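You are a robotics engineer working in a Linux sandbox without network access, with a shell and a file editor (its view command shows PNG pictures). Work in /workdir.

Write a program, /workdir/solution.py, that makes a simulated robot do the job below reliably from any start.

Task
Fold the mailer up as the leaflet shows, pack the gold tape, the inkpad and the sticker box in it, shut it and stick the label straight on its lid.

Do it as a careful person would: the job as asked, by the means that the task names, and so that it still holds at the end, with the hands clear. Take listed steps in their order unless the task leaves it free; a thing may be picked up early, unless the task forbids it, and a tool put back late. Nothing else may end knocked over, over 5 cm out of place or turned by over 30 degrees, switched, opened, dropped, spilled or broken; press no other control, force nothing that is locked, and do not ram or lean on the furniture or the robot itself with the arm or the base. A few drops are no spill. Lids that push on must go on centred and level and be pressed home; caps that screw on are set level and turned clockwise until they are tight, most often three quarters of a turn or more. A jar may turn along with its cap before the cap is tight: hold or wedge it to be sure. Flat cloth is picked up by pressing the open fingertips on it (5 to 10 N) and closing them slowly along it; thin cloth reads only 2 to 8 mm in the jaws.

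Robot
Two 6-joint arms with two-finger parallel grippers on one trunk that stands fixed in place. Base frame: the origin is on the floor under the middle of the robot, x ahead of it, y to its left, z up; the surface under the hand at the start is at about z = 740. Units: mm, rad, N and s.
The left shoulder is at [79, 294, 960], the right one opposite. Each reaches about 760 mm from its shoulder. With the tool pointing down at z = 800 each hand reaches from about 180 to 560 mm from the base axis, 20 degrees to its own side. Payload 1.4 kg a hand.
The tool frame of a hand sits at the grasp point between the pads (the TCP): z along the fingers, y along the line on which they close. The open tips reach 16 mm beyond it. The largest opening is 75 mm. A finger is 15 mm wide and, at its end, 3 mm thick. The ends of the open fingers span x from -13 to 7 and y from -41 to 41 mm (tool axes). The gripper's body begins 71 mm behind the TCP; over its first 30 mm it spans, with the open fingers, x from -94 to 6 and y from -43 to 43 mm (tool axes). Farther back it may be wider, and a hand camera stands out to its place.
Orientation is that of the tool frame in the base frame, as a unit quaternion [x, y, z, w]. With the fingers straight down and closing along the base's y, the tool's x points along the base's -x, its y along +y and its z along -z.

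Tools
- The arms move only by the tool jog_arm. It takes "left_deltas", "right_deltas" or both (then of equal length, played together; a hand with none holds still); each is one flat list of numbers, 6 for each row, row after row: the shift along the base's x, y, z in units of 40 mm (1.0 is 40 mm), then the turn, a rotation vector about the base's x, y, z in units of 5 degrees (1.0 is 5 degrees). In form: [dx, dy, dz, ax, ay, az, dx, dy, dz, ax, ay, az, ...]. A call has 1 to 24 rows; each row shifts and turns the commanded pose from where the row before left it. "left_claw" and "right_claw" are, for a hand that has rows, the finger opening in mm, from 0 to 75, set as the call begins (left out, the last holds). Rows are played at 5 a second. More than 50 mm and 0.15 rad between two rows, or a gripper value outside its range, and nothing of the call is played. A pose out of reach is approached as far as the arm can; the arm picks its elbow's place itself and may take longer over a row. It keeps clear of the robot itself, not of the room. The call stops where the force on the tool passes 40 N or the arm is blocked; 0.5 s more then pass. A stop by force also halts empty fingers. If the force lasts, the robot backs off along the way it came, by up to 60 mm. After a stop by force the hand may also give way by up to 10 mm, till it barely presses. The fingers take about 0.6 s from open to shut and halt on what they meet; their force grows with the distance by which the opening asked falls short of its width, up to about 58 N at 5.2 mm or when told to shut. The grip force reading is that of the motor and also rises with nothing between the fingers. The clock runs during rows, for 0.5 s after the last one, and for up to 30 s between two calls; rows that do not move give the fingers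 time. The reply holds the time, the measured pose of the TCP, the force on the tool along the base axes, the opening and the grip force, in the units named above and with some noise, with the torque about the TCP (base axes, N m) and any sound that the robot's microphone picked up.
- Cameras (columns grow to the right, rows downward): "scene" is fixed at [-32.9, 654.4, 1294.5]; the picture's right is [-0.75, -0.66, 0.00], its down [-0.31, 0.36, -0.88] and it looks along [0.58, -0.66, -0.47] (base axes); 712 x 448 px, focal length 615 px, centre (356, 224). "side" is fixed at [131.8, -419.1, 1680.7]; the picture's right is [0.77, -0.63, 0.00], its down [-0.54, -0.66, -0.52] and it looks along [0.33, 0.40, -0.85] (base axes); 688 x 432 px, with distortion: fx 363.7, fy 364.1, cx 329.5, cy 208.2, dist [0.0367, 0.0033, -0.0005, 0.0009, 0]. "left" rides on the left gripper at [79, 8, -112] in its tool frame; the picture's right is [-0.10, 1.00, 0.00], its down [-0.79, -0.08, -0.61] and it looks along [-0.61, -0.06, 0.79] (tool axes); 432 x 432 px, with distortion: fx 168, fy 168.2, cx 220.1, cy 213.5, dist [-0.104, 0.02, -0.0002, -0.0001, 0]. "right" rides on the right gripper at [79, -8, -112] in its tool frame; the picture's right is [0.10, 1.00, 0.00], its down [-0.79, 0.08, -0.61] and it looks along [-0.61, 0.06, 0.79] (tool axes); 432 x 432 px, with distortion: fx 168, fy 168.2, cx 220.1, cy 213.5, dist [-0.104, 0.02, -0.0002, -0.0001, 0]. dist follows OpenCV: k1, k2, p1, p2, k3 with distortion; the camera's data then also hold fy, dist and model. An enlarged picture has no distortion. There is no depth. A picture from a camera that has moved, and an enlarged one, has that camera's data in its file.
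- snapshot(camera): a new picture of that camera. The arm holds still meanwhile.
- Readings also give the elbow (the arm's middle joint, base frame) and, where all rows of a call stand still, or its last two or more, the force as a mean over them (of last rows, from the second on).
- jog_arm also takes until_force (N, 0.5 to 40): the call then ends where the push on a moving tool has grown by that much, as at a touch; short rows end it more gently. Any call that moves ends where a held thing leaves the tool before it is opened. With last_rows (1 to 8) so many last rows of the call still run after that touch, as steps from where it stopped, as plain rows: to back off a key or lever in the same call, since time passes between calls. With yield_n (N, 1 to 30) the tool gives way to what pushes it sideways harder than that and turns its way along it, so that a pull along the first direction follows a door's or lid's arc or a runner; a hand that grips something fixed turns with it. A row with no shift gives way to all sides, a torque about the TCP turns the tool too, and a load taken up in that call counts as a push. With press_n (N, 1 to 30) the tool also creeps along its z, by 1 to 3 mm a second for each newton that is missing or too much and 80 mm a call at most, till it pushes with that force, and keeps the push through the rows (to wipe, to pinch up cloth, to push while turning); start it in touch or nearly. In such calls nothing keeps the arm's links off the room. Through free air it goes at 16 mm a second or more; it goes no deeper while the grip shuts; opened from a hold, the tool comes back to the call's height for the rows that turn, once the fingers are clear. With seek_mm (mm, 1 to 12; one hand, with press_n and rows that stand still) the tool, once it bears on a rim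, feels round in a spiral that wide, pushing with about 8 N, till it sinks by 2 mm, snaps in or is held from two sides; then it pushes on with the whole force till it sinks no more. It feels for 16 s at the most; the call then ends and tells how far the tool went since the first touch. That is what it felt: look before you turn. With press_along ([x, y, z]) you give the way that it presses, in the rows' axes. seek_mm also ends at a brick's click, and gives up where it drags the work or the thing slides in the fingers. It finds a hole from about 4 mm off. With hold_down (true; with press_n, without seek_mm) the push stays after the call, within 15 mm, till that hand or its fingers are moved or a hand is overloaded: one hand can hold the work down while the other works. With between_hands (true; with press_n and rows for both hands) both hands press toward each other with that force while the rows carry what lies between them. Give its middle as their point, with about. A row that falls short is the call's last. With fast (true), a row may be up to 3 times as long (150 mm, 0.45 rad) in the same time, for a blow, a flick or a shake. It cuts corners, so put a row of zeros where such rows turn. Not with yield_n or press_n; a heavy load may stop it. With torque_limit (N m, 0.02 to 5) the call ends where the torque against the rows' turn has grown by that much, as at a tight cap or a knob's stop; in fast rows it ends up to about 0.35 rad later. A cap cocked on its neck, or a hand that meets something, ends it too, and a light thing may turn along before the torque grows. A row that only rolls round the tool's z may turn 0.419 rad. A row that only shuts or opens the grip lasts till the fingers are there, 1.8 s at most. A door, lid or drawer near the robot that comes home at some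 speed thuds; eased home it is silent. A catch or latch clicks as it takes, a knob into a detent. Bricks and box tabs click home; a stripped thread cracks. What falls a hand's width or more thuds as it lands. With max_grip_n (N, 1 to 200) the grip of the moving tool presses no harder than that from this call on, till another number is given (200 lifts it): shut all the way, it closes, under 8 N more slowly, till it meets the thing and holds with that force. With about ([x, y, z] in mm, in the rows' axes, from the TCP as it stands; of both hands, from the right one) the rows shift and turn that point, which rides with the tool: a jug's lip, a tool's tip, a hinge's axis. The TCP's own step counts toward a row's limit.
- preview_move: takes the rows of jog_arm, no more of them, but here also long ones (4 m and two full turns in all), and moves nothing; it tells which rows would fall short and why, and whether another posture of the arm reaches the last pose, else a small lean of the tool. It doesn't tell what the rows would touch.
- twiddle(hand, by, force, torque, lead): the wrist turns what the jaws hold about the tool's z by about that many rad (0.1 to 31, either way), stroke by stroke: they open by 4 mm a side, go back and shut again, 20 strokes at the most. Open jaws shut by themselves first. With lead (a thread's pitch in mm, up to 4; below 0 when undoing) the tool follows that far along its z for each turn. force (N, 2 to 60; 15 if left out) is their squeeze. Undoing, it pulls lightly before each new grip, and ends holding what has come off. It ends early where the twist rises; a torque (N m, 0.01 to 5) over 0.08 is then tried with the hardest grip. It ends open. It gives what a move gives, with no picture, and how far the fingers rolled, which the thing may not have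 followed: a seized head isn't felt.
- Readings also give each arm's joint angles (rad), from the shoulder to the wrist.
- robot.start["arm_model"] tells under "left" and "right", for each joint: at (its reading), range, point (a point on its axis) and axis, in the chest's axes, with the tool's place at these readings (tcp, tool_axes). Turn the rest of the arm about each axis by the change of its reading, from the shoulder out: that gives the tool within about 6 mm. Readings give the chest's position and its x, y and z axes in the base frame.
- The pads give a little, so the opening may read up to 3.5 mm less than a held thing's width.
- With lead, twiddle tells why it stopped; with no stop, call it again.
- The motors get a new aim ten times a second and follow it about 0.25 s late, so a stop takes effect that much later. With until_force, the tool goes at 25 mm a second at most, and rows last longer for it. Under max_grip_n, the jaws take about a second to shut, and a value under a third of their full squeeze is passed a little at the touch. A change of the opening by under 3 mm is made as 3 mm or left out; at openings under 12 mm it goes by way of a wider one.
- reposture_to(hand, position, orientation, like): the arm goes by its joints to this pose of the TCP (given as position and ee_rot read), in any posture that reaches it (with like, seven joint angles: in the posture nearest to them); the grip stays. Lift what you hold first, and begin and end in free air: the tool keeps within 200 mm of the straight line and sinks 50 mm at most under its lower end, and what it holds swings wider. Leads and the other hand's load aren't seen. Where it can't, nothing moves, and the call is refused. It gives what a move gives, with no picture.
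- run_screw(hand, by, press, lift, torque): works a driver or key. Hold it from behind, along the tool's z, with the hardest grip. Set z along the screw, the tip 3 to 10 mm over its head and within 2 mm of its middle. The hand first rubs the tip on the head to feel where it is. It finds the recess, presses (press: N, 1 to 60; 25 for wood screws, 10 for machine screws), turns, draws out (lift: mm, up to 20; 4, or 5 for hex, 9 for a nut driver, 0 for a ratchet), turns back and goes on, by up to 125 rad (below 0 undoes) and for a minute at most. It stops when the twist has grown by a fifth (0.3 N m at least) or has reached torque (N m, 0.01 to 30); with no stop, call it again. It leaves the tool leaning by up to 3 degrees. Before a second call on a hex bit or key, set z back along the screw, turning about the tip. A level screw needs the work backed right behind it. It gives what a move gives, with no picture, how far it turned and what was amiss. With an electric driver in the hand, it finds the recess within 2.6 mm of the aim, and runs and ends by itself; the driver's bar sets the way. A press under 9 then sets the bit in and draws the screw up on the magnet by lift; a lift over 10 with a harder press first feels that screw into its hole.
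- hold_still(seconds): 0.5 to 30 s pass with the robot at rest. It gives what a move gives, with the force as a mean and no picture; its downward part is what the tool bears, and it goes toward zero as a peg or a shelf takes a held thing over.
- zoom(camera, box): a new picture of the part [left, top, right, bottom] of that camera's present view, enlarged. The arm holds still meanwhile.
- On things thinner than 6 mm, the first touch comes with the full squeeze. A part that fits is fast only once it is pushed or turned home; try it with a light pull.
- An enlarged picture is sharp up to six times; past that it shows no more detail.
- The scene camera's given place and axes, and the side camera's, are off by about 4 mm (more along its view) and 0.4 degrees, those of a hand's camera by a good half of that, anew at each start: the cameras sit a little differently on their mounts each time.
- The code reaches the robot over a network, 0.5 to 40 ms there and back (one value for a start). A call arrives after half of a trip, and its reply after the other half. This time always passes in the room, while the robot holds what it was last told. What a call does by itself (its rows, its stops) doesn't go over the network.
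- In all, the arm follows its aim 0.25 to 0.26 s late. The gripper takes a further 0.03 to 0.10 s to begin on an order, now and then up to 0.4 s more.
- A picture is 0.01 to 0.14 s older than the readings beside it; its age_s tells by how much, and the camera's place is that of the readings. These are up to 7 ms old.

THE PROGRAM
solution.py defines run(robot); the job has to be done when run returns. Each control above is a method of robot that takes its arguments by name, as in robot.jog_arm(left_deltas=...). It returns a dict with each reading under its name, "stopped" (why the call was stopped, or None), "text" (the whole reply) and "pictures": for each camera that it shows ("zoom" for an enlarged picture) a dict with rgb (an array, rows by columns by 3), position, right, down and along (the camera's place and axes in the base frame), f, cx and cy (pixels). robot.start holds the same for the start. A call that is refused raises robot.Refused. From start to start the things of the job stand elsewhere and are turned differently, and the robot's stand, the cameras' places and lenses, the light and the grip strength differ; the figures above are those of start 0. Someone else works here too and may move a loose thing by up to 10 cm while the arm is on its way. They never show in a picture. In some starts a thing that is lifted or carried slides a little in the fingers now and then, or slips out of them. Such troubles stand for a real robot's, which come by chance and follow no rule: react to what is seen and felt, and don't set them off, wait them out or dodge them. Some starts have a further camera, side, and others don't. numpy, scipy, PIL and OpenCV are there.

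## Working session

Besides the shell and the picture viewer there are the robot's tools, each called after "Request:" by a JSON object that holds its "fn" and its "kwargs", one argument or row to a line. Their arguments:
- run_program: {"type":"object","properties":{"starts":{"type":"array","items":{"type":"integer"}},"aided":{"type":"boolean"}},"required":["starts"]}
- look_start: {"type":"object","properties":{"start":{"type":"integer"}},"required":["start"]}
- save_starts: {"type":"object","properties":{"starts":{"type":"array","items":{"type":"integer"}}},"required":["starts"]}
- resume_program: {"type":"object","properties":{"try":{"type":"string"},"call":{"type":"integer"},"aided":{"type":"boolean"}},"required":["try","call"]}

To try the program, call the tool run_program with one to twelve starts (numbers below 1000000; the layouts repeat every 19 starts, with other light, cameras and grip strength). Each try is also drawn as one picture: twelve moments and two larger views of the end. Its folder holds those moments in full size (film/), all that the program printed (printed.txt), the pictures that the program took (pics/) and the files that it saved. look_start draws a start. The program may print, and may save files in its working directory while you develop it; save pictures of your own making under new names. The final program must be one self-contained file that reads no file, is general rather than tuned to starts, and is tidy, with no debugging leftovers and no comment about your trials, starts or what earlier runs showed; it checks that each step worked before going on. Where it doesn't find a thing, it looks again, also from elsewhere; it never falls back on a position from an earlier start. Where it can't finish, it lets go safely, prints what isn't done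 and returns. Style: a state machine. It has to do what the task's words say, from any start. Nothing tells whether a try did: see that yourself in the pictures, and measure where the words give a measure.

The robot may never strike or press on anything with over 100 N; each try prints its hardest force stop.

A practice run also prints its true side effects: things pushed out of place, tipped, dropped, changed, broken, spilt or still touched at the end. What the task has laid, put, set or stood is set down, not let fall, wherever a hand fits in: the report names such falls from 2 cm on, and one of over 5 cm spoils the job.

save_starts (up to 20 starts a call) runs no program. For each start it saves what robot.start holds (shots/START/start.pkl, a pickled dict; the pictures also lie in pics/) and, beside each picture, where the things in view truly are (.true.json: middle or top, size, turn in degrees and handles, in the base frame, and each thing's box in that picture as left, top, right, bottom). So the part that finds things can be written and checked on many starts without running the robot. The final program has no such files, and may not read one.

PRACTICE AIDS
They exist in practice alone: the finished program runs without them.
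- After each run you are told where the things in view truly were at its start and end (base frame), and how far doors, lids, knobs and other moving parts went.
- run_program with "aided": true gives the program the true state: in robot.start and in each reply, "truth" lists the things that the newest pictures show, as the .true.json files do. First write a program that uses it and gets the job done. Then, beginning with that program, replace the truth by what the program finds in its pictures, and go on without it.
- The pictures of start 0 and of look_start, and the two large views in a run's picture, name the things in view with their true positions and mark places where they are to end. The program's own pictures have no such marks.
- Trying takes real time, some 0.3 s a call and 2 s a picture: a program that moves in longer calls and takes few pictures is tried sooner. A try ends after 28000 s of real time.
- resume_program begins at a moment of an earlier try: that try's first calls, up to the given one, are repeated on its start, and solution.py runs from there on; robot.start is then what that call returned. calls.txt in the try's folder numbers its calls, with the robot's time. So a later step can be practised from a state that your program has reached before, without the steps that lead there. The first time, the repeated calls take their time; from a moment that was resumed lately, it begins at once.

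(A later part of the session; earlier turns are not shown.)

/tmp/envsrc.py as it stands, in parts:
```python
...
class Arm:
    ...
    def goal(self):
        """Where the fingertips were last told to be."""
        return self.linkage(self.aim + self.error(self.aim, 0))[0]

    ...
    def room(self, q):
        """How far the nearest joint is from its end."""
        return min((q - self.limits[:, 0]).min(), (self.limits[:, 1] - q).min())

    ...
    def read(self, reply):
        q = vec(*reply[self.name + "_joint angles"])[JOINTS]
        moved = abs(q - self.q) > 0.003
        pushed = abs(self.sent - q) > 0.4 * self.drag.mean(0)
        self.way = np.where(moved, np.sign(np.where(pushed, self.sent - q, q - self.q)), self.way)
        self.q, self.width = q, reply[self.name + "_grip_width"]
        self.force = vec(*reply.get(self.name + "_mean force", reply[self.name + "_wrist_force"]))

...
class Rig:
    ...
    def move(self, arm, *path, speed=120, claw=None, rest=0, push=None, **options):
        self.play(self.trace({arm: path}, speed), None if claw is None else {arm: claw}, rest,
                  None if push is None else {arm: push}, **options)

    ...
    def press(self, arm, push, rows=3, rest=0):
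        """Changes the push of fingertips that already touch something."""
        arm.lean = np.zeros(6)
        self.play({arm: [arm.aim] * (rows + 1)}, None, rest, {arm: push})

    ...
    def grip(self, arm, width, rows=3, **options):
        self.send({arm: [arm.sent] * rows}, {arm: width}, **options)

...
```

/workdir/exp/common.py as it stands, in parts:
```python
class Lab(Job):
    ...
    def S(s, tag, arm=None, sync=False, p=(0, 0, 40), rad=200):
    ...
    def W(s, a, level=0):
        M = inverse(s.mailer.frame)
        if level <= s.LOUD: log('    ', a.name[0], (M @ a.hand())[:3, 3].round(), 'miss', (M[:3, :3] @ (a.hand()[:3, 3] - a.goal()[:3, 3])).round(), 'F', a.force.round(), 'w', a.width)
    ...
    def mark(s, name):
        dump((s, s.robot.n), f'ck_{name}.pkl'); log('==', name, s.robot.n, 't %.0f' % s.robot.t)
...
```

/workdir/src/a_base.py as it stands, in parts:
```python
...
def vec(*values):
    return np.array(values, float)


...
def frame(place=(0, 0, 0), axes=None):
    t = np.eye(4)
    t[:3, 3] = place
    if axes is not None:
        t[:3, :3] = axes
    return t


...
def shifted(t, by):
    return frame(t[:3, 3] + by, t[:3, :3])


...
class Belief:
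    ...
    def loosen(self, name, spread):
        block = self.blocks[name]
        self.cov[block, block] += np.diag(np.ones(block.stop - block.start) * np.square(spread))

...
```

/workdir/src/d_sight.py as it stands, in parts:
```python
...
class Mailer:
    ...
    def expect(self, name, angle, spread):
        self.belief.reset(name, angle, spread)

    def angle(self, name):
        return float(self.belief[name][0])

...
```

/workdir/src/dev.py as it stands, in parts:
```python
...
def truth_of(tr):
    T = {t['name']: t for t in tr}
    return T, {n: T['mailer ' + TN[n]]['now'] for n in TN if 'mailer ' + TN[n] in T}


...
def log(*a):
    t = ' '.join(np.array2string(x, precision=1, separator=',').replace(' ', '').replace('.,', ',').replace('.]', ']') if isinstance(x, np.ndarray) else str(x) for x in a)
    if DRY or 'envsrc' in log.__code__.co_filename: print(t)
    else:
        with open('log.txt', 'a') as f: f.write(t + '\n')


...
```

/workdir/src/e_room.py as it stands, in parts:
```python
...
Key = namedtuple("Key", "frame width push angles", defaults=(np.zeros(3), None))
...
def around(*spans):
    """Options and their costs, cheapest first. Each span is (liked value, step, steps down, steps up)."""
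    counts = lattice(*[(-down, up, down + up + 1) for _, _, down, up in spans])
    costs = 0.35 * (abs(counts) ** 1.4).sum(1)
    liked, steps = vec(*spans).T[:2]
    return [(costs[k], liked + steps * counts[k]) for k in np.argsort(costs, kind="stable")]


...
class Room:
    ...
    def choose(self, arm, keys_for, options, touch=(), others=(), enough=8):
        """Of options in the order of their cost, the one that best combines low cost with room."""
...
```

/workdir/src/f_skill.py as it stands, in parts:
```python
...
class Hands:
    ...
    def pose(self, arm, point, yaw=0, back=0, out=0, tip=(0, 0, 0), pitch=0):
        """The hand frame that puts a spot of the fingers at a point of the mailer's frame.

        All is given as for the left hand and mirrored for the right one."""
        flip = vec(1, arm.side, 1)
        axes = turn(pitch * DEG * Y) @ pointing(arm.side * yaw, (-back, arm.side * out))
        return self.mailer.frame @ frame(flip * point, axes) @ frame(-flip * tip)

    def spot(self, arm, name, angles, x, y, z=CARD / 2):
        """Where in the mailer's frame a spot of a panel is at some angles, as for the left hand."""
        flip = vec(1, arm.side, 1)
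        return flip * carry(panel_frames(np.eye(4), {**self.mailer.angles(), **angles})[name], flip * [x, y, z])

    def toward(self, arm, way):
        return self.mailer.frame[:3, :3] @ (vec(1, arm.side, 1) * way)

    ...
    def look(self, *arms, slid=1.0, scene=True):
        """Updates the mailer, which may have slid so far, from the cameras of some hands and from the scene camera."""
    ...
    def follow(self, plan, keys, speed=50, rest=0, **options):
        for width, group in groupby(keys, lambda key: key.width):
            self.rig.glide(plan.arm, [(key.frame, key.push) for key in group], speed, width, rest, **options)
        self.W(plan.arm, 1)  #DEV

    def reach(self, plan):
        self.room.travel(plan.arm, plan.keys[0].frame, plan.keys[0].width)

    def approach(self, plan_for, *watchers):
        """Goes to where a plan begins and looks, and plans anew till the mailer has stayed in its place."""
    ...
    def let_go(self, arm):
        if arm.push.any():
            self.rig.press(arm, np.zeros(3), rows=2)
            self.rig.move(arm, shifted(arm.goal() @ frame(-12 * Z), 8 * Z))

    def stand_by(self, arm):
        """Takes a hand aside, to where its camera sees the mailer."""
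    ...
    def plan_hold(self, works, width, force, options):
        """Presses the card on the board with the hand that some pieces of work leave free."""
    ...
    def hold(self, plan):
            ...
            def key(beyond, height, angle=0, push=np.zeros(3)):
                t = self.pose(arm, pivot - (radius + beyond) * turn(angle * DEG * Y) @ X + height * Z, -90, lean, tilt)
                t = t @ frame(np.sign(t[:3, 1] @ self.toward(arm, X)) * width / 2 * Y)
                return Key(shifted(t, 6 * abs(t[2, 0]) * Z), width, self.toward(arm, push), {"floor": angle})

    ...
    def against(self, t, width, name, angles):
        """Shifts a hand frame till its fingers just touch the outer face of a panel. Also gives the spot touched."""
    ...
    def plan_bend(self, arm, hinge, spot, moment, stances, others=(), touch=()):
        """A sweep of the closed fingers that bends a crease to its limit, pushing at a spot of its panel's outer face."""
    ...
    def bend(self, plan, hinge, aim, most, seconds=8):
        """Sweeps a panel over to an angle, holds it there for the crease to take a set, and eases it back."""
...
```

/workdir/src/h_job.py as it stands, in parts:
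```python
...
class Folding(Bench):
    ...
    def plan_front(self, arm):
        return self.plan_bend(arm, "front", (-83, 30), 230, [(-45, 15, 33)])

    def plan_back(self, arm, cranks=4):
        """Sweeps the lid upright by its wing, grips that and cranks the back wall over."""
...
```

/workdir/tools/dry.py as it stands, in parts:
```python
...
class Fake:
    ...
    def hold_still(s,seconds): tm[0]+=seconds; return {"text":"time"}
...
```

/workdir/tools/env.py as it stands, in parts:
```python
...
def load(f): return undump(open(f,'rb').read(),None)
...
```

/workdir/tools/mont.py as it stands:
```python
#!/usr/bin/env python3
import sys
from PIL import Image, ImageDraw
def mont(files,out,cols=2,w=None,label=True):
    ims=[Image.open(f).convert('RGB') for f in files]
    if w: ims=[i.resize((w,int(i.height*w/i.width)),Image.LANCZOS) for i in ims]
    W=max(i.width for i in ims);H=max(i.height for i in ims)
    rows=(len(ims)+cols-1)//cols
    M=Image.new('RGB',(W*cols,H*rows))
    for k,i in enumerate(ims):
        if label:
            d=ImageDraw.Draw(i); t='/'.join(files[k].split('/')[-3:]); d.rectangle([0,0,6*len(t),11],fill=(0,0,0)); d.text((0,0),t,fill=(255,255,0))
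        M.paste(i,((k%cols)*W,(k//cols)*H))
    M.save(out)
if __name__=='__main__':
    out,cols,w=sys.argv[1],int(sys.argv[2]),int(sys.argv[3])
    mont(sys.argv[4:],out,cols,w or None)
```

```bash
cd /workdir && for s in 0 1; do echo "--- $s"; sed -n '/== back_wall/,$p' runs/089_start$s/log.txt | cut -c1-150 | grep -v "^gauge\|^place\|bent" | head -95; done
```

```text
--- 0
== back_wall 143 t 246
#160 cranked lid=8 LBE=-3 [406,-18,754,-2,0]
#167 saw 0.90   at [411,-13,3] err [1.3,0.2,0.1]
== left_ears 167 t 299
#181 saw 0.85   at [430,21,0] err [-0.8,1,0.1]
#216 saw 0.90 LFE=89  at [430,21,0] err [-0.3,0.4,0.2]
== left_wall 217 t 385
#221 under front=76 [430,21,764,0,11]
#225 saw 0.90 front=84 LO=5 LT=2 LI=2 LFE=89(93) at [428,18,0] err [0.2,0.8,-0.2]
#229 astride LBE=98 LO=90 LT=65 LI=27 [429,17,753,-1,0]
#231 D LBE=102 LT=69 LI=30 [429,17,753,-1,0]
   ! 232 stopped in row 5 (left hand): the held thing left the tool; the commanded pose is now the measured one
#234 E LFE=98 LBE=97 LT=57 LI=79 [429,17,753,-1,0]
#239 saw 0.88 LFE=94 front=84(90) LFE=94(90) LBE=96(90) LT=57(71) LI=81(40) at [429,17,-1] err [1,-0.5,0.3]
#245 saw 0.86 front=82 lid=5 LFE=89 LBE=89 LO=87 LT=60 LI=90 RW=-5 LT=60(69) LI=90(39) RW=-5(-0) at [420,15,-5] err [-0.8,0.3,0.1]
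== left_tab 245 t 424
#247 forked LT=67 LI=92 [419,15,753,-5,0]
#250 pinched lid=3 LO=90 LI=113 [423,11,754,-4,0]
#252 rocked LT=78 LI=102 [423,10,754,-4,0]
#257 saw 0.89 LT=74 LI=105 front=82(87) LBE=89(85) LT=74(88) LI=105(92) at [424,10,-4] err [-0.5,0.4,-0.2]
   ! 264 heard: click
#265 seated LT=87 LI=92 [424,9,754,-4,0]
#273 saw 0.89 LT=89 LI=90 RW=-2 LBE=89(83) LT=89(85) at [424,9,-3] err [0.3,0.2,-0.4]
== right_ears 273 t 464
#284 saw 0.84 front=90 LT=89(83) at [431,50,0] err [-0.4,2.2,0.5]
#319 saw 0.86 RFE=88 LFE=89(93) LBE=89(78) LO=89(94) LT=89(80) RFE=88(82) at [431,51,0] err [-0.7,1.4,0.4]
== right_wall 320 t 547
#324 under  [434,52,770,0,0]
#328 saw 0.88 RO=5 RT=3 RI=2 LBE=89(78) LT=89(81) at [430,54,1] err [-0.9,0.2,-0.2]
#332 astride RBE=89 RO=87 RT=82 RI=12 [431,54,753,1,0]
#334 D RO=80 RT=92 RI=15 [431,54,753,1,0]
#336 E RO=89 RT=99 RI=35 [431,54,753,1,0]
#341 saw 0.88  LFE=89(94) LT=89(80) RO=89(93) RT=99(90) RI=35(42) at [431,54,1] err [0.4,-1.1,0.3]
== right_tab 342 t 580
#344 forked back=89 RI=59 [431,53,753,2,0]
#347 pinched RT=70 RI=110 [435,56,755,2,1]
   ! 348 heard: click
#349 rocked RT=92 RI=89 [440,67,753,2,0]
#354 saw 0.94   at [436,58,2] err [0.3,1.3,0]
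#361 seated  [436,58,754,2,0]
#367 saw 0.94  LFE=89(95) LT=89(72) RT=90(86) at [436,58,2] err [-0.4,1,-0.4]
== turn_box 367 t 616
#369 gold tape 0.37 [-0.4,1.4,0]
#369 inkpad 0.55 [-6.1,0.7,4.5]
#369 sticker box 0.73 [-3.9,0.7,1.1]
#383 saw 0.89  LFE=89(97) LBE=89(77) LT=89(71) at [457,17,40] err [-0.1,-0.2,-0.2]
== first_good 383 t 649
#385 inkpad 0.60 [-5.5,0,-0.9]
inkpad width 33.7
inkpad width 33.7
#394 saw 0.69  RFE=89(84) RO=89(93) RT=90(85) at [457,17,40] err [1.8,-0.8,0.7]
     l [-3,-51,13] miss [-0,0,2] F [0,0,1] w 33.7
#399 inkpad 0.30 [3,-1.7,0.9]
== second_good 399 t 683
#402 sticker box 0.38 [-3.6,2,-12.3]
sticker box width 46.4
   ! 407 heard: thud
   ! 407 stopped in row 14 (left hand): the held thing left the tool; the commanded pose is now the measured one
sticker box width 0.0
TROUBLE <run_path>.Trouble: the sticker box has slipped out of the fingers pack:2148 check_hold:2135
#422 saw 0.89  LFE=89(95) LBE=89(77) LT=89(67) RFE=89(84) RT=90(84) at [457,17,40] err [0.2,0.3,0.2]
== second_good1 422 t 730
#424 sticker box 0.88 [1,-0.1,0.3]
#427 sticker box 0.83 [-0.3,-1.7,2.6]
sticker box width 43.6
sticker box width 42.8
#437 saw 0.61  LT=89(66) RT=90(86) at [457,17,40] err [0.8,-0.5,0.3]
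     l [-3,-11,17] miss [-0,1,3] F [-1,1,2] w 42.8
#442 sticker box 0.08 [-22.1,-18.3,-11.3]
TROUBLE <run_path>.Trouble: the sticker box is not seen in the box pack:2159
#454 saw 0.91  LFE=89(101) LBE=89(77) LT=89(64) RT=90(81) at [458,17,40] err [0.1,-0.6,0.2]
== second_good2 454 t 794
#456 sticker box 0.22 [251.7,119.7,-44.5]
#458 sticker box 0.24 [207.7,311,33.2]
#460 sticker box 0.26 [80,209.7,3.5]
#462 sticker box 0.00 [32.8,232.9,-13.3]
#464 sticker box 0.23 [247.4,120.9,-42.9]
#466 sticker box 0.24 [208.5,311.4,29.9]
#468 sticker box 0.26 [78.4,209.3,3.2]
#470 sticker box 0.00 [31.2,162.1,-16.3]
#472 sticker box 0.25 [328,284.1,-41]
no plan plan_pick l [(-inf, ('reach', 0), [-1.0, 18.0, 72.0])] (-inf, ('reach', 0), [9.0, 35.0, 72.0])
TROUBLE <run_path>.Trouble: the left hand has no room for this pack:2137 sight:2115 plan_pick:2074 choose:1150
#483 saw 0.94  LFE=89(107) LBE=89(76) LT=89(63) RT=90(75) at [458,17,40] err [-0,-0.4,0.1]
== second_good3 483 t 838
no plan plan_pick l [(-inf, ('reach', 0), [-1.0, 18.0, 72.0])] (-inf, ('reach', 0), [9.0, 35.0, 72.0])
TROUBLE <run_path>.Trouble: the left hand has no room for this pack:2137 sight:2115 plan_pick:2074 choose:1150
#494 saw 0.90  LFE=89(111) LBE=89(77) LT=89(61) LI=90(94) RFE=89(96) RT=90(72) at [458,17,40] err [0,0.2,0.4]
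== second_good4 494 t 851
no plan plan_pick l [(-inf, ('reach', 0), [-1.0, 18.0, 72.0])] (-inf, ('reach', 0), [9.0, 35.0, 72.0])
TROUBLE <run_path>.Trouble: the left hand has no room for this pack:2137 sight:2115 plan_pick:2074 choose:1150
#505 saw 0.92  LFE=89(116) LBE=89(77) LT=89(61) LI=90(95) RFE=89(99) RT=90(67) at [458,17,40] err [-0,-0.5,0.3]
--- 1
== back_wall 210 t 361
#227 cranked lid=10 LBE=-3 LW=2 [406,-15,754,-1,0]
#234 saw 0.88 LBE=-1  at [412,-12,3] err [1.6,2.1,0.3]
== left_ears 234 t 413
#248 saw 0.83   at [403,19,0] err [0.4,0.3,0.5]
#281 saw 0.84 LFE=90  at [403,18,0] err [0.6,1.1,0.5]
== left_wall 282 t 498
#286 under front=74 [406,16,765,0,13]
#290 saw 0.88 front=84 LO=5 LT=3 LI=2  at [404,14,-1] err [-0.2,1.5,0.5]
#294 astride LBE=98 LO=90 LT=63 LI=31 [404,14,753,-1,0]
#296 D LBE=101 LT=68 [404,14,753,-1,0]
   ! 297 stopped in row 4 (left hand): the held thing left the tool; the commanded pose is now the measured one
#299 E LFE=98 LBE=97 LT=56 LI=80 [404,14,753,-1,0]
#304 saw 0.89 LFE=96 LFE=96(90) LBE=96(90) LT=57(69) LI=81(47) at [404,14,-1] err [1.8,1.9,0.1]
#310 saw 0.89 lid=6 LFE=89 LBE=89 LO=87 LT=60 LI=89 RW=-3 LT=60(66) LI=89(46) at [397,15,-5] err [1.5,0,0.7]
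== left_tab 310 t 537
#312 forked LT=67 LI=92 [398,15,754,-4,0]
#315 pinched lid=3 LO=90 LT=64 LI=116 [400,13,754,-4,0]
   ! 316 heard: click
#317 rocked LT=81 LI=100 [402,8,753,-3,0]
#322 saw 0.89 front=88 RW=-0 LT=80(84) LI=100(92) at [402,7,-2] err [2,2,-0.4]
#328 seated LT=90 LI=90 [402,8,754,-2,0]
#336 saw 0.91  LT=90(79) at [402,8,-2] err [1.9,1.4,-0.1]
== right_ears 336 t 575
#348 saw 0.84 front=91 LBE=89(86) LT=90(80) at [404,48,-12] err [1,3,0.3]
#382 saw 0.85 RFE=88 LT=90(78) at [404,48,-12] err [1.1,3.2,0.4]
== right_wall 383 t 659
#387 under  [407,50,768,-12,1]
#391 saw 0.86 RO=4 RT=3 RI=2 LBE=89(79) LT=90(78) at [406,53,-11] err [-0.3,1.1,0.1]
#395 astride RBE=89 RO=85 RT=88 RI=12 [406,53,753,-11,0]
#397 D RO=80 RT=90 RI=19 [406,53,753,-11,0]
#399 E RO=90 RT=99 RI=33 [406,53,753,-11,0]
#404 saw 0.89  LT=90(77) RI=33(47) at [406,53,-11] err [0.8,0.9,-0.1]
== right_tab 405 t 691
#407 forked RI=50 [405,52,753,-11,0]
#410 pinched RT=68 RI=112 [408,60,755,-11,1]
   ! 411 heard: click
#412 rocked RT=92 RI=88 [415,70,753,-12,0]
#417 saw 0.93  RI=88(92) at [405,55,-12] err [0.7,3.5,0.5]
#424 seated  [405,55,754,-12,0]
#430 saw 0.91  LT=90(74) RT=92(86) RI=87(92) at [405,55,-12] err [0,2,0.6]
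== turn_box 430 t 727
#432 gold tape 0.42 [-0.5,2.9,-0]
#432 inkpad 0.52 [-3.6,0.9,-0.9]
#432 sticker box 0.85 [-0.1,4,-2.5]
#446 saw 0.88  LBE=89(81) LT=90(68) LI=90(94) at [430,18,39] err [0.3,2.2,0.3]
== first_good 446 t 766
#448 inkpad 0.73 [-1.9,2.5,0.4]
inkpad width 33.5
inkpad width 33.5
#458 saw 0.85  RT=92(87) RI=87(92) at [430,18,39] err [0.7,3.1,0.3]
     l [-2,-52,12] miss [1,-0,4] F [-0,0,4] w 33.5
#464 inkpad 0.33 [4,-1.3,2.3]
== second_good 464 t 801
#467 gold tape 0.46 [0.6,0.6,-0]
gold tape width 39.3
gold tape width 39.3
#477 saw 0.91  LT=90(59) LI=90(97) RT=92(82) RI=87(92) at [430,18,39] err [1.4,3.9,0.2]
     l [-5,-9,8] miss [1,-0,1] F [0,0,1] w 39.3
#482 gold tape 0.27 [4.9,-0.5,-0]
== third_good 482 t 840
#486 sticker box 0.86 [1.5,2.8,1.1]
sticker box width 43.3
sticker box width 43.3
#496 saw 0.81  LT=90(58) LI=90(97) at [430,18,39] err [1.2,1.2,0.5]
     l [-7,35,8] miss [-1,-1,0] F [0,0,1] w 43.3
#503 sticker box 0.46 [5.4,-3.1,4.7]
== left_wing 503 t 886
#516 saw 0.85  LT=90(67) RBE=89(95) RT=92(88) RI=87(92) at [408,18,0] err [0.2,1.5,-0.2]
#521 twisted LW=80 [408,18,753,0,0]
#528 held lid=-2 LW=148 [408,18,753,-1,0]
#536 saw 0.92 lid=1 LW=88 LW=88(82) LT=90(72) LI=90(100) at [408,18,-1] err [0.7,1.9,0.7]
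== right_wing 538 t 946
#550 saw 0.84  LT=90(74) LI=90(98) RT=92(88) at [405,18,0] err [0.4,3,0]
#555 twisted RW=81 [405,19,753,0,0]
#562 held lid=-3 RW=149 [406,19,753,0,0]
#570 saw 0.89 lid=1 RW=88 RFE=89(95) RW=88(81) RI=87(97) at [406,19,0] err [-0.1,2.9,0]
== flap 572 t 1000
#576 saw 0.89  LT=90(77) LI=90(100) RT=92(97) at [406,19,0] err [1,5,-0]
#583 saw 0.85 lid=7 flap=80 back=89(85) RFE=89(96) RT=92(104) RI=87(95) at [406,19,0] err [1.9,3.3,0.5]
== lid 583 t 1018
#589 handed flap=85 [406,18,758,0,5]
#591 108 flap=118 [406,19,754,0,1]
#593 118 flap=130 [406,19,753,0,0]
#597 cranked back=91 lid=74 flap=132 [404,22,753,1,0]
#599 saw 0.90  flap=132(126) LBE=89(84) LT=90(76) LI=90(103) at [404,22,1] err [-0.5,1.2,0.1]
#602 taken over  [404,22,753,1,0]
TROUBLE <run_path>.Trouble: the left hand cannot reach [333.  86. 858.] shut:2294 move:415 trace:389
#615 saw 0.85  LT=90(77) LI=90(97) RFE=89(94) RW=88(84) RT=92(102) at [416,16,0] err [0.3,1.4,0.8]
== flap1 615 t 1073
no plan plan_twist r [(-inf, ('reach', 0), [40.0, 36.0, 85.0])] (-inf, ('reach', 0), [48.0, 48.0, 85.0])
TROUBLE <run_path>.Trouble: the right hand has no room for this twist_flap:2230 approach:1328 <lambda>:2230 plan_twist:2226 choose:1150
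#626 saw 0.84  LT=90(77) LI=90(96) RT=92(105) at [416,16,0] err [0.5,2,0.8]
== flap2 626 t 1086
no plan plan_twist r [(-inf, ('reach', 0), [40.0, 36.0, 85.0])] (-inf, ('reach', 0), [48.0, 48.0, 85.0])
```

```bash
cd /workdir && cat src/dev.py tools/pics.sh tools/env.py tools/build.py | head -170; cat exp/e1.py exp/prim.py | head -30; ls runs/089_start3/pics | sed -n 60,130p | grep png | tr '\n' ' '
```

```text
# ================================================================ DEV ONLY
import pickle, base64, zlib, time, traceback, json
np.set_printoptions(precision=1, suppress=True, linewidth=220)
TN = {"front": "front wall", "back": "back wall", "lid": "lid", "flap": "tuck flap"}
for _s in ("left ", "right "):
    TN.update({_s + "front ear": _s + "front ear", _s + "back ear": _s + "back ear", _s + "wing": _s + "lid wing",
               _s + "outer": _s + "outer wall", _s + "top": _s + "wall top", _s + "inner": _s + "inner wall"})
SHORT = {n: (''.join(w[0] for w in n.split()).upper() if ' ' in n else n) for n in HINGES}


class Tap:
    """Counts calls, keeps the last truth, prints unusual replies."""
    def __init__(self, robot, n=0):
        self._r, self.n, self.start, self.Refused = robot, n, robot.start, robot.Refused
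        self.truth = robot.start.get('truth') or []
        self.t = 0; self.truths = []
    def __getattr__(self, name):
        if name.startswith('__'): raise AttributeError(name)
        def call(**kw):
            r = getattr(self._r, name)(**kw)
            self.n += 1
            if r.get('truth'): self.truth = r['truth']
            if name in ('zoom', 'snapshot'): self.truths.append(r.get('truth') or [])
            self.t = r.get('time', self.t)
            if name not in ('zoom', 'snapshot', 'preview_move'):
                self.last = r
                for line in r['text'].split('\n'):
                    if not line.startswith(('time', 'left_', 'right_', 'chest', 'left joints allow', 'right joints allow')):
                        log('   !', self.n, line[:150])
            return r
        return call


def truth_of(tr):
    T = {t['name']: t for t in tr}
    return T, {n: T['mailer ' + TN[n]]['now'] for n in TN if 'mailer ' + TN[n] in T}


def overlay(view, mailer, name, scale=2):
    im = cv2.resize(view.rgb.astype('u1')[:, :, ::-1], None, fx=scale, fy=scale, interpolation=cv2.INTER_CUBIC)
    if hasattr(view, 'marks'):
        for p, o, f in zip(*view.marks):
            cv2.circle(im, tuple(np.round((p + .5) * scale - .5).astype(int).tolist()), 1, (0, 255, 0) if f and abs(o) < 1 else (0, 0, 255), -1)
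    cv2.imwrite(name, im)


class _P(pickle.Pickler):
    def persistent_id(self, o):
        if isinstance(o, Tap): return 'tap'
        if isinstance(o, type) and globals().get(o.__name__) is o and o.__module__ == Tap.__module__: return 'cls:' + o.__name__


def dump(obj, name):
    with open(name, 'wb') as f: _P(f).dump(obj)


def undump(data, tap):
    import io
    u = pickle.Unpickler(io.BytesIO(data)); u.persistent_load = lambda p: tap if p == 'tap' else globals()[p[4:]]
    return u.load()


def log(*a):
    t = ' '.join(np.array2string(x, precision=1, separator=',').replace(' ', '').replace('.,', ',').replace('.]', ']') if isinstance(x, np.ndarray) else str(x) for x in a)
    if DRY or 'envsrc' in log.__code__.co_filename: print(t)
    else:
        with open('log.txt', 'a') as f: f.write(t + '\n')


def trace():
    return traceback.format_exc().split("\n")[-2][:200] + ' ' + ' '.join(f'{f.name}:{f.lineno}' for f in traceback.extract_tb(__import__("sys").exc_info()[2])[1:])
DRY = False
#!/bin/bash
# pics.sh cols width [first] [count]: montage of the newest run's program pictures -> /tmp/m.png
D=${RUN:-$(ls -d /workdir/runs/*/ | sort | tail -1)}
/workdir/tools/mont.py /tmp/m.png $1 $2 $(ls $D/pics/*.png | grep -v /000_ | grep -E "${PAT:-.}" | tail -n +${3:-1} | head -${4:-100})
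import glob,sys
_src=''.join(open(f).read() for f in sorted(glob.glob('/workdir/src/[a-z]_*.py')))+open('/workdir/src/dev.py').read()+open('/workdir/exp/common.py').read()
open('/tmp/envsrc.py','w').write(_src)
exec(compile(_src,'/tmp/envsrc.py','exec'),globals())
def load(f): return undump(open(f,'rb').read(),None)
def lastrun(): return sorted(glob.glob('/workdir/runs/*/'))[-1]
def tile(ims,cols,out='/tmp/m.png'):
    H=max(i.shape[0] for i in ims);W=max(i.shape[1] for i in ims);M=np.zeros((H*((len(ims)+cols-1)//cols),W*cols,3),'u1')
    for k,i in enumerate(ims):M[k//cols*H:k//cols*H+i.shape[0],k%cols*W:k%cols*W+i.shape[1]]=i
    cv2.imwrite(out,M)
def start_of(n):
    st=pickle.load(open(f'/workdir/shots/{n}/start.pkl','rb'));T={}
    for f in glob.glob(f'/workdir/shots/{n}/pics/*.true.json'):
        d=json.load(open(f))
        for t in (d if isinstance(d,list) else d['things']): T[t['name']]=t
    return st,T
fr = lambda t: frame(t['centre'], turn(Z * (t['yaw'] + 90) * DEG))
#!/usr/bin/env python3
"""build.py exp/file.py [checkpoint.pkl]  -> solution.py for an experiment"""
import sys,glob,base64,zlib
src=''.join(open(f).read() for f in sorted(glob.glob('/workdir/src/[a-z]_*.py')))+open('/workdir/src/dev.py').read()+open('/workdir/exp/common.py').read()+'\n\n'+open('/workdir/exp/prim.py').read()+'\n\n'+open(sys.argv[1]).read()
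res=base64.b64encode(zlib.compress(open(sys.argv[2],'rb').read())).decode() if len(sys.argv)>2 else ''
open('/workdir/solution.py','w').write(src+f'\nRESUME = {res!r}\n')
compile(src,'solution.py','exec')
def experiment(s, rig, L, R):
    s.work()

051_zoom.png 052_left.png 056_zoom.png 057_right.png 058_left.png 067_left.png 100_zoom.png 101_left.png 102_right.png 106_zoom.png 107_right.png 108_left.png 114_zoom.png 115_right.png 116_left.png 120_zoom.png 121_left.png 125_zoom.png 126_right.png 127_left.png 133_left.png 156_left.png 158_left.png 171_zoom.png 172_right.png 173_left.png 180_zoom.png 181_left.png 182_right.png 185_zoom.png 186_left.png 193_left.png 209_left.png 212_zoom.png 213_left.png 232_zoom.png 
```

```bash
cd /workdir && P=runs/089_start3/pics && ls $P | grep png | sed -n 64,85p | tr '\n' ' '; tools/mont.py /tmp/m.png 2 700 $P/232_zoom.png $(ls $P/*.png | sed -n 65p); ls $P | grep 232; cat $P/232*true* 2>/dev/null | head -c 1500; cat > /tmp/t.py <<'E'
exec(open('/workdir/tools/env.py').read())
for f in ('v182','v206','v220','v253'):
    v,m,t=load(f'/workdir/runs/089_start3/{f}.pkl')
    print(f,[truth_of(x)[1].get('back') for x in t])
E
python3 /tmp/t.py
```

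```text
213_left.png 232_zoom.png 238_zoom.png 239_right.png 240_left.png 253_zoom.png 254_left.png 255_right.png 269_left.png 286_left.png 289_zoom.png 290_left.png 291_right.png 292_zoom.png 296_left.png 299_zoom.png 300_right.png 305_left.png 307_left.png 310_left.png 314_zoom.png 315_right.png 232_zoom.json
232_zoom.png
v182 [34.3, 34.3]
v206 [None, None, None]
v220 [None, None, None]
v253 [None, None, None]
```

View /tmp/m.png

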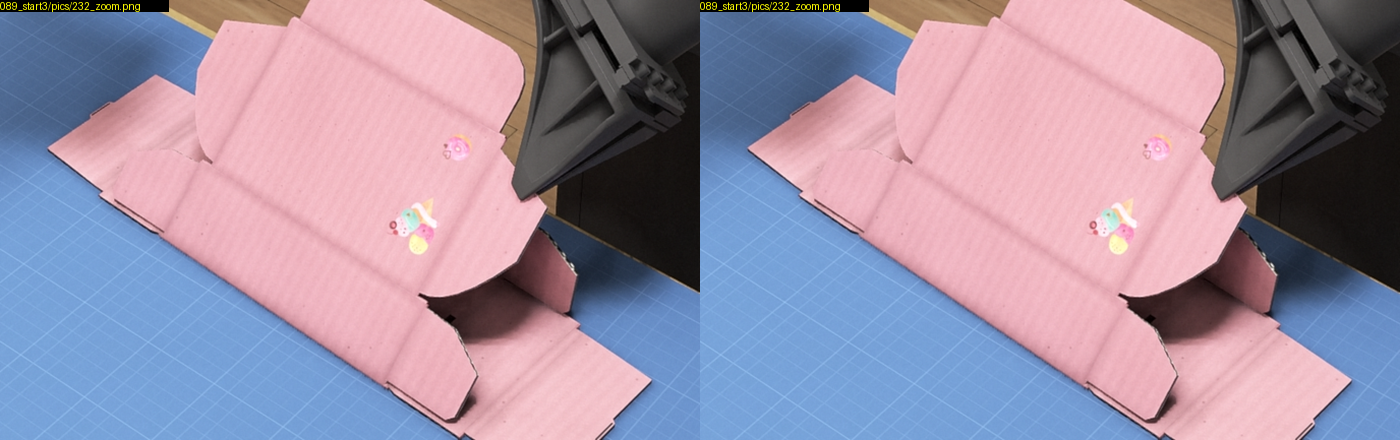

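```bash
cd /workdir; cat > /tmp/t.py <<'E'
exec(open('/workdir/tools/env.py').read())
for s in (0,1,3,5,10):
    out=[]
    for ck in ('back_wall','left_ears','left_wall','left_tab'):
        lab,n=load(f'/workdir/runs/089_start{s}/ck_{ck}.pkl')
        out.append('%s %.0f/%.0f'%(ck,lab.mailer.angle('back'),lab.mailer.angle('lid')))
    print(s,out)
E
python3 /tmp/t.py; grep -l "back=1[2-9][0-9]" runs/*/printed.txt runs/*/log.txt | head -20; grep -h "back=1[2-9][0-9]" -A3 runs/*/printed.txt runs/*/log.txt | cut -c1-140 | head -50
```

```text
0 ['back_wall 26/1', 'left_ears 80/2', 'left_wall 73/1', 'left_tab 84/4']
1 ['back_wall 27/1', 'left_ears 80/3', 'left_wall 73/1', 'left_tab 85/6']
3 ['back_wall 32/2', 'left_ears 77/3', 'left_wall 69/2', 'left_tab 74/12']
5 ['back_wall 32/2', 'left_ears 78/4', 'left_wall 71/2', 'left_tab 77/3']
10 ['back_wall 41/0', 'left_ears 80/2', 'left_wall 71/1', 'left_tab 80/6']
runs/044_start3/printed.txt
runs/045_start3/printed.txt
#87 cranked front=35 back=138 lid=9 LBE=-3 LW=-3 [407,19,754,-3,0]
     l [63.6,100.2,124.7] miss [16.3,0.2,2.8] F [-2,0,0] w 2.0
#92 saw left (79, 171)  err [-15.6,0.5,5.3]
CHECKPOINT back 92 t 155.8
--
#87 cranked front=80 back=138 lid=8 LBE=-3 [404,18,754,-2,0]
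     l [24.1,98.2,119.5] miss [3.8,-1.8,1.6] F [-2,0,2] w 2.0
#92 saw left (257, 288) lid=1(4) err [-0.4,0.3,0.1]
CHECKPOINT back 92 t 158.8
```

```bash
cd /workdir && cat tools/dry.py | head -70; cat tools/drys.sh; cat > exp/e2.py <<'E'
def plan_over(self, arm, angle, others):
    def keys_for(y, yaw, out):
        t = self.pose(arm, self.spot(arm, "back", {"back": angle}, 94, y, 0), yaw, 0, out)
        t = self.against(t, 0, "back", {"back": angle})[0]
        return [Key(shifted(t, above * Z), 0, self.toward(arm, push * vec(-0.34, 0, -0.94)), {"back": angle}) for above, push in ((20, 0), (0, 0), (0, 25))]
    return self.room.choose(arm, keys_for, around((50, 8, 2, 3), (-70, 20, 2, 2), (15, 5, 2, 3)), ("back", "lid"), others, 6)


def experiment(s, rig, L, R):
    self, arm, other = s, L, R
    s.LOUD = 1
    s.plan_front = lambda arm: s.plan_bend(arm, "front", (-90, 35), 230, [(-45, 15, 33)])
    plan = self.approach(lambda: self.plan_front(arm))
    self.hold(self.plan_hold([plan], 26, 22, around((24, 4, 1, 1), (15, 12, 2, 3), (-90, 15, 1, 3), (37, 6, 2, 1))))
    self.look(arm, scene=False)
    plan = self.plan_front(arm)
    self.reach(plan)
    self.bend(plan, "front", 165, 22)
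    self.rig.move(arm, arm.goal() @ frame(-40 * Z))
    self.look(arm, slid=3)
    del s.plan_front
    s.LOUD = 0
    plan = self.plan_back(arm)
    self.reach(plan)
    self.let_go(other)
    self.hold(self.plan_hold([plan._replace(keys=plan.keys[:7], shapes=plan.shapes[:7])], 30, 20,
                             around((-5, 5, 1, 1), (35, 12, 2, 3), (-90, 15, 1, 1), (31, 6, 2, 1))))
    self.follow(plan, plan.keys[1:6], 70, 1)
    self.follow(plan, plan.keys[6:7], 45, 2)
    self.let_go(other)
    self.mailer.expect("back", 92, 4)
    self.stand_by(other)
    self.follow(plan, plan.keys[7:], 70, 1)
    self.mailer.expect("back", 136, 4); self.belief.loosen("lid", 5)
    self.look(other, slid=6)
    log('back', self.mailer.angle('back'), self.mailer.angle('lid'))
    over = plan_over(self, other, self.mailer.angle("back"), self.room.other(other))
    log(over.option, over.merit)
    self.reach(over)
    self.follow(over, over.keys[1:2], 30)
    for f in (0.3, 0.6, 0.8, 1):
        self.rig.press(other, f * over.keys[2].push, rest=2)
        self.S('over %.1f' % f, other); self.W(other, 0)
    self.S('over')
    self.robot.hold_still(seconds=8)
    self.let_go(other)
    self.stand_by(other)
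    self.follow(plan, [key._replace(push=0.5 * key.push) for key in plan.keys[-2:6:-1]], 50)
    self.rig.grip(arm, 75, 6)
    self.rig.move(arm, arm.goal() @ frame(-70 * Z))
    self.mailer.expect("back", 82, 8)
    self.belief.loosen("lid", 5)
    self.look(other, arm, slid=10)
    log('back', self.mailer.angle('back'), self.mailer.angle('lid'))
    s.mark('set')
E
tools/build.py exp/e2.py runs/089_start5/ck_front_wall.pkl
```

```text
#!/usr/bin/env python3
"""kinematic dry run of solution.py: dry.py LAYOUT [x y]  (uses the checkpoint built in, if any)"""
import sys,pickle,glob,json,os,time,numpy as np
G={'__name__':'sol'};exec(compile(open('/workdir/solution.py').read(),'solution.py','exec'),G)
s=int(sys.argv[1])%19;st=pickle.load(open(f'/workdir/shots/{s}/start.pkl','rb'))
T={}
for f in glob.glob(f'/workdir/shots/{s}/pics/*.true.json'):
    d=json.load(open(f))
    for t in (d if isinstance(d,list) else d['things']): T[t['name']]=t
if len(sys.argv)>2: T['mailer']['centre'][:2]=map(float,sys.argv[2:4]);T['mailer']['yaw']=-90
st['truth']=[t for n,t in T.items() if not n.startswith('mailer ')]
class Fake:
    start=st;Refused=RuntimeError
    def snapshot(s,camera,box=None): return {'pictures':{camera:st['pictures'][camera]}}
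    zoom=snapshot
    def reposture_to(s,**k): return {"text":"time"}
    def hold_still(s,seconds): tm[0]+=seconds; return {"text":"time"}
tm=[0]
def send(self,orders,claws=None,**o0):
    self.clicks+=1;tm[0]+=max(map(len,orders.values()))*.2+.5
    for a,r in orders.items():
        S=G['Shape'];o=self.other(a);O=[S(o,o.sent,o.claw),S(o,o.aim,o.claw)]
        d=np.array([[min(x.distance(y.skin),y.distance(x.skin)) for y in O] for x in [S(a,q,a.claw) for q in r[::2]]])
        if d.min()<int(os.environ.get('NEAR',7)): print('    near other',a.name,d.min(0).round(),'row',d.min(1).argmin()*2,'of',len(r))
        a.sent=r[-1];a.q=a.aim.copy();a.force=np.zeros(3)
        if claws and a in claws:a.claw=claws[a];a.width=max(a.claw,2) if o0.get('max_grip_n')!=14 and not a.cargo else 40
G['Rig'].hear=lambda s,r:r;G['Rig'].send=send;G['Mailer'].match=lambda *a,**k:1;G['dump']=lambda *a:0
G['Mailer'].merits=np.zeros(3);G['Mailer'].gauge=lambda s,v,h,a,b:(88,1);G['Mailer'].track=lambda *a,**k:1
fr=lambda t:G['frame'](t['centre'],G['turn'](G['Z']*(t['yaw']+90)*G['DEG']))
if 'blue project board' not in T: b=fr(T['label'])@G['frame']([-30,290,-81]);T['blue project board']=dict(centre=b[:3,3],yaw=T['label']['yaw'])
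def find(s,views,c,*a):
    n=[k for k,v in G['FIGURES'].items() if v is s][0];f=fr(T[{'board':'blue project board','blank':'mailer'}.get(n,n)]);f[2,3]=c[2]
    if a[0]==30: f[:3,3]=c
    return f,1
G['Figure'].find=find
for n in('report','before','W','S','mark','L','found'): setattr(G['Lab'],n,lambda *a,**k:{})
G['View'].find_fingers=lambda s:True;G['DRY']=int(os.environ.get('V',1));G['Lab'].mark=lambda s,n:print(n,end='; ');G['Lab'].check_angle=lambda *a:0
os.chdir('/tmp');t0=time.time()
G['run'](Fake());print('dry done',round(tm[0]),'s; cpu',round(time.time()-t0))
#!/bin/bash
# drys.sh layouts...: dry runs, two at a time, filtered
F='^plan hover\|^expect\|^shove plan\|^gauge\|^peel lag\|^[a-z ]* width'
echo $@ | tr ' ' '\n' | xargs -P2 -I{} sh -c "/workdir/tools/dry.py {} > /tmp/dry_{} 2>&1"
for i in $@; do echo "== $i"; grep -v "$F" /tmp/dry_$i | cut -c1-200 | awk '!s[$0]++' | head -${N:-22} | tr '\n' '|'; echo; done
```

Request:
{"fn": "resume_program", "kwargs": {
  "try": "089_start5",
  "call": 107,
  "aided": true
}}

```text
start 5: the program ran to its end; ended at 291 s after 76 calls; force stops 0; side effects: none; picture: runs/090_start5/film.png
truly, at the start (base frame, mm): mailer middle [455.0, 77.0, 753.0], turned -89.0 degrees; gold tape middle [689.0, 394.0, 760.0], turned -66.0 degrees; mailer inside top [459.0, 77.0, 755.0], turned -89.0 degrees; inkpad middle [517.0, 363.0, 760.0], turned -118.0 degrees; sticker box middle [715.0, 229.0, 759.0], turned -28.0 degrees; label middle [563.0, -212.0, 827.0], turned -89.0 degrees; mailer right front ear middle [381.0, -34.0, 753.0], turned to -0.0 degrees (shut 90.0, open 0.0); mailer left inner wall middle [453.0, 250.0, 753.0], turned to -0.0 degrees (shut 90.0, open 0.0); mailer left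 front ear middle [378.0, 186.0, 753.0], turned to -0.0 degrees (shut 90.0, open 0.0); mailer left wall top middle [454.0, 222.0, 753.0], turned to -0.0 degrees (shut 90.0, open 0.0); mailer left outer wall middle [454.0, 193.0, 753.0], turned to 0.0 degrees (shut 90.0, open 0.0); mailer front wall middle [379.0, 76.0, 753.0], turned to 0.0 degrees (shut 90.0, open 0.0); mailer right outer wall middle [457.0, -40.0, 753.0], turned to 0.0 degrees (shut 90.0, open 0.0); mailer right wall top middle [457.0, -68.0, 753.0], turned to -0.0 degrees (shut 90.0, open 0.0); mailer right inner wall middle [458.0, -96.0, 753.0], turned to -0.0 degrees (shut 90.0, open 0.0); mailer left back ear middle [530.0, 187.0, 753.0], turned to 0.0 degrees (shut 90.0, open 0.0)
truly, at the end (base frame, mm): mailer middle [442.0, 22.0, 753.0], turned -89.0 degrees; gold tape middle [689.0, 394.0, 760.0], turned -66.0 degrees; mailer inside top [446.0, 22.0, 755.0], turned -89.0 degrees; inkpad middle [517.0, 363.0, 760.0], turned -118.0 degrees; sticker box middle [717.0, 229.0, 758.0], turned -27.0 degrees; label middle [563.0, -212.0, 827.0], turned -89.0 degrees; mailer left lid wing middle [484.0, 121.0, 855.0], turned to 0.3 degrees (shut 90.0, open 0.0); mailer tuck flap middle [486.0, 23.0, 926.0], turned to 0.1 degrees (shut 90.0, open 0.0); mailer right front ear middle [386.0, -88.0, 777.0], turned to -14.2 degrees (shut 90.0, open 0.0); mailer left front ear middle [381.0, 130.0, 777.0], turned to -14.2 degrees (shut 90.0, open 0.0); mailer right lid wing middle [488.0, -75.0, 855.0], turned to 0.1 degrees (shut 90.0, open 0.0); mailer right inner wall middle [445.0, -151.0, 754.0], turned to 0.0 degrees (shut 90.0, open 0.0); mailer left wall top middle [438.0, 167.0, 754.0],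 turned to 0.0 degrees (shut 90.0, open 0.0); mailer left back ear middle [502.0, 128.0, 779.0], turned to -41.3 degrees (shut 90.0, open 0.0); mailer left inner wall middle [438.0, 195.0, 754.0], turned to -0.0 degrees (shut 90.0, open 0.0); mailer lid middle [486.0, 23.0, 854.0], turned to -6.2 degrees (shut 90.0, open 0.0)
truly, parts that move: mailer right front ear turns from 90 (shut) to 0 (open) degrees: -0 at the start, -31.3 to -0 on the way, -14.2 at the end; mailer left inner wall turns from 90 (shut) to 0 (open) degrees: -0 at the start, -0 to -0 on the way, -0 at the end; mailer left front ear turns from 90 (shut) to 0 (open) degrees: -0 at the start, -31.3 to -0 on the way, -14.2 at the end; mailer left wall top turns from 90 (shut) to 0 (open) degrees: -0 at the start, -0 to -0 on the way, 0 at the end; mailer left outer wall turns from 90 (shut) to 0 (open) degrees: 0 at the start, 0 to 1.8 on the way, 0 at the end; mailer front wall turns from 90 (shut) to 0 (open) degrees: 0 at the start, 0 to 147.6 on the way, 87.7 at the end; mailer right outer wall turns from 90 (shut) to 0 (open) degrees: 0 at the start, 0 to 2.9 on the way, 0.1 at the end; mailer right wall top turns from 90 (shut) to 0 (open) degrees: -0 at the start, -0 to 0.1 on the way, 0.1 at the end
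```

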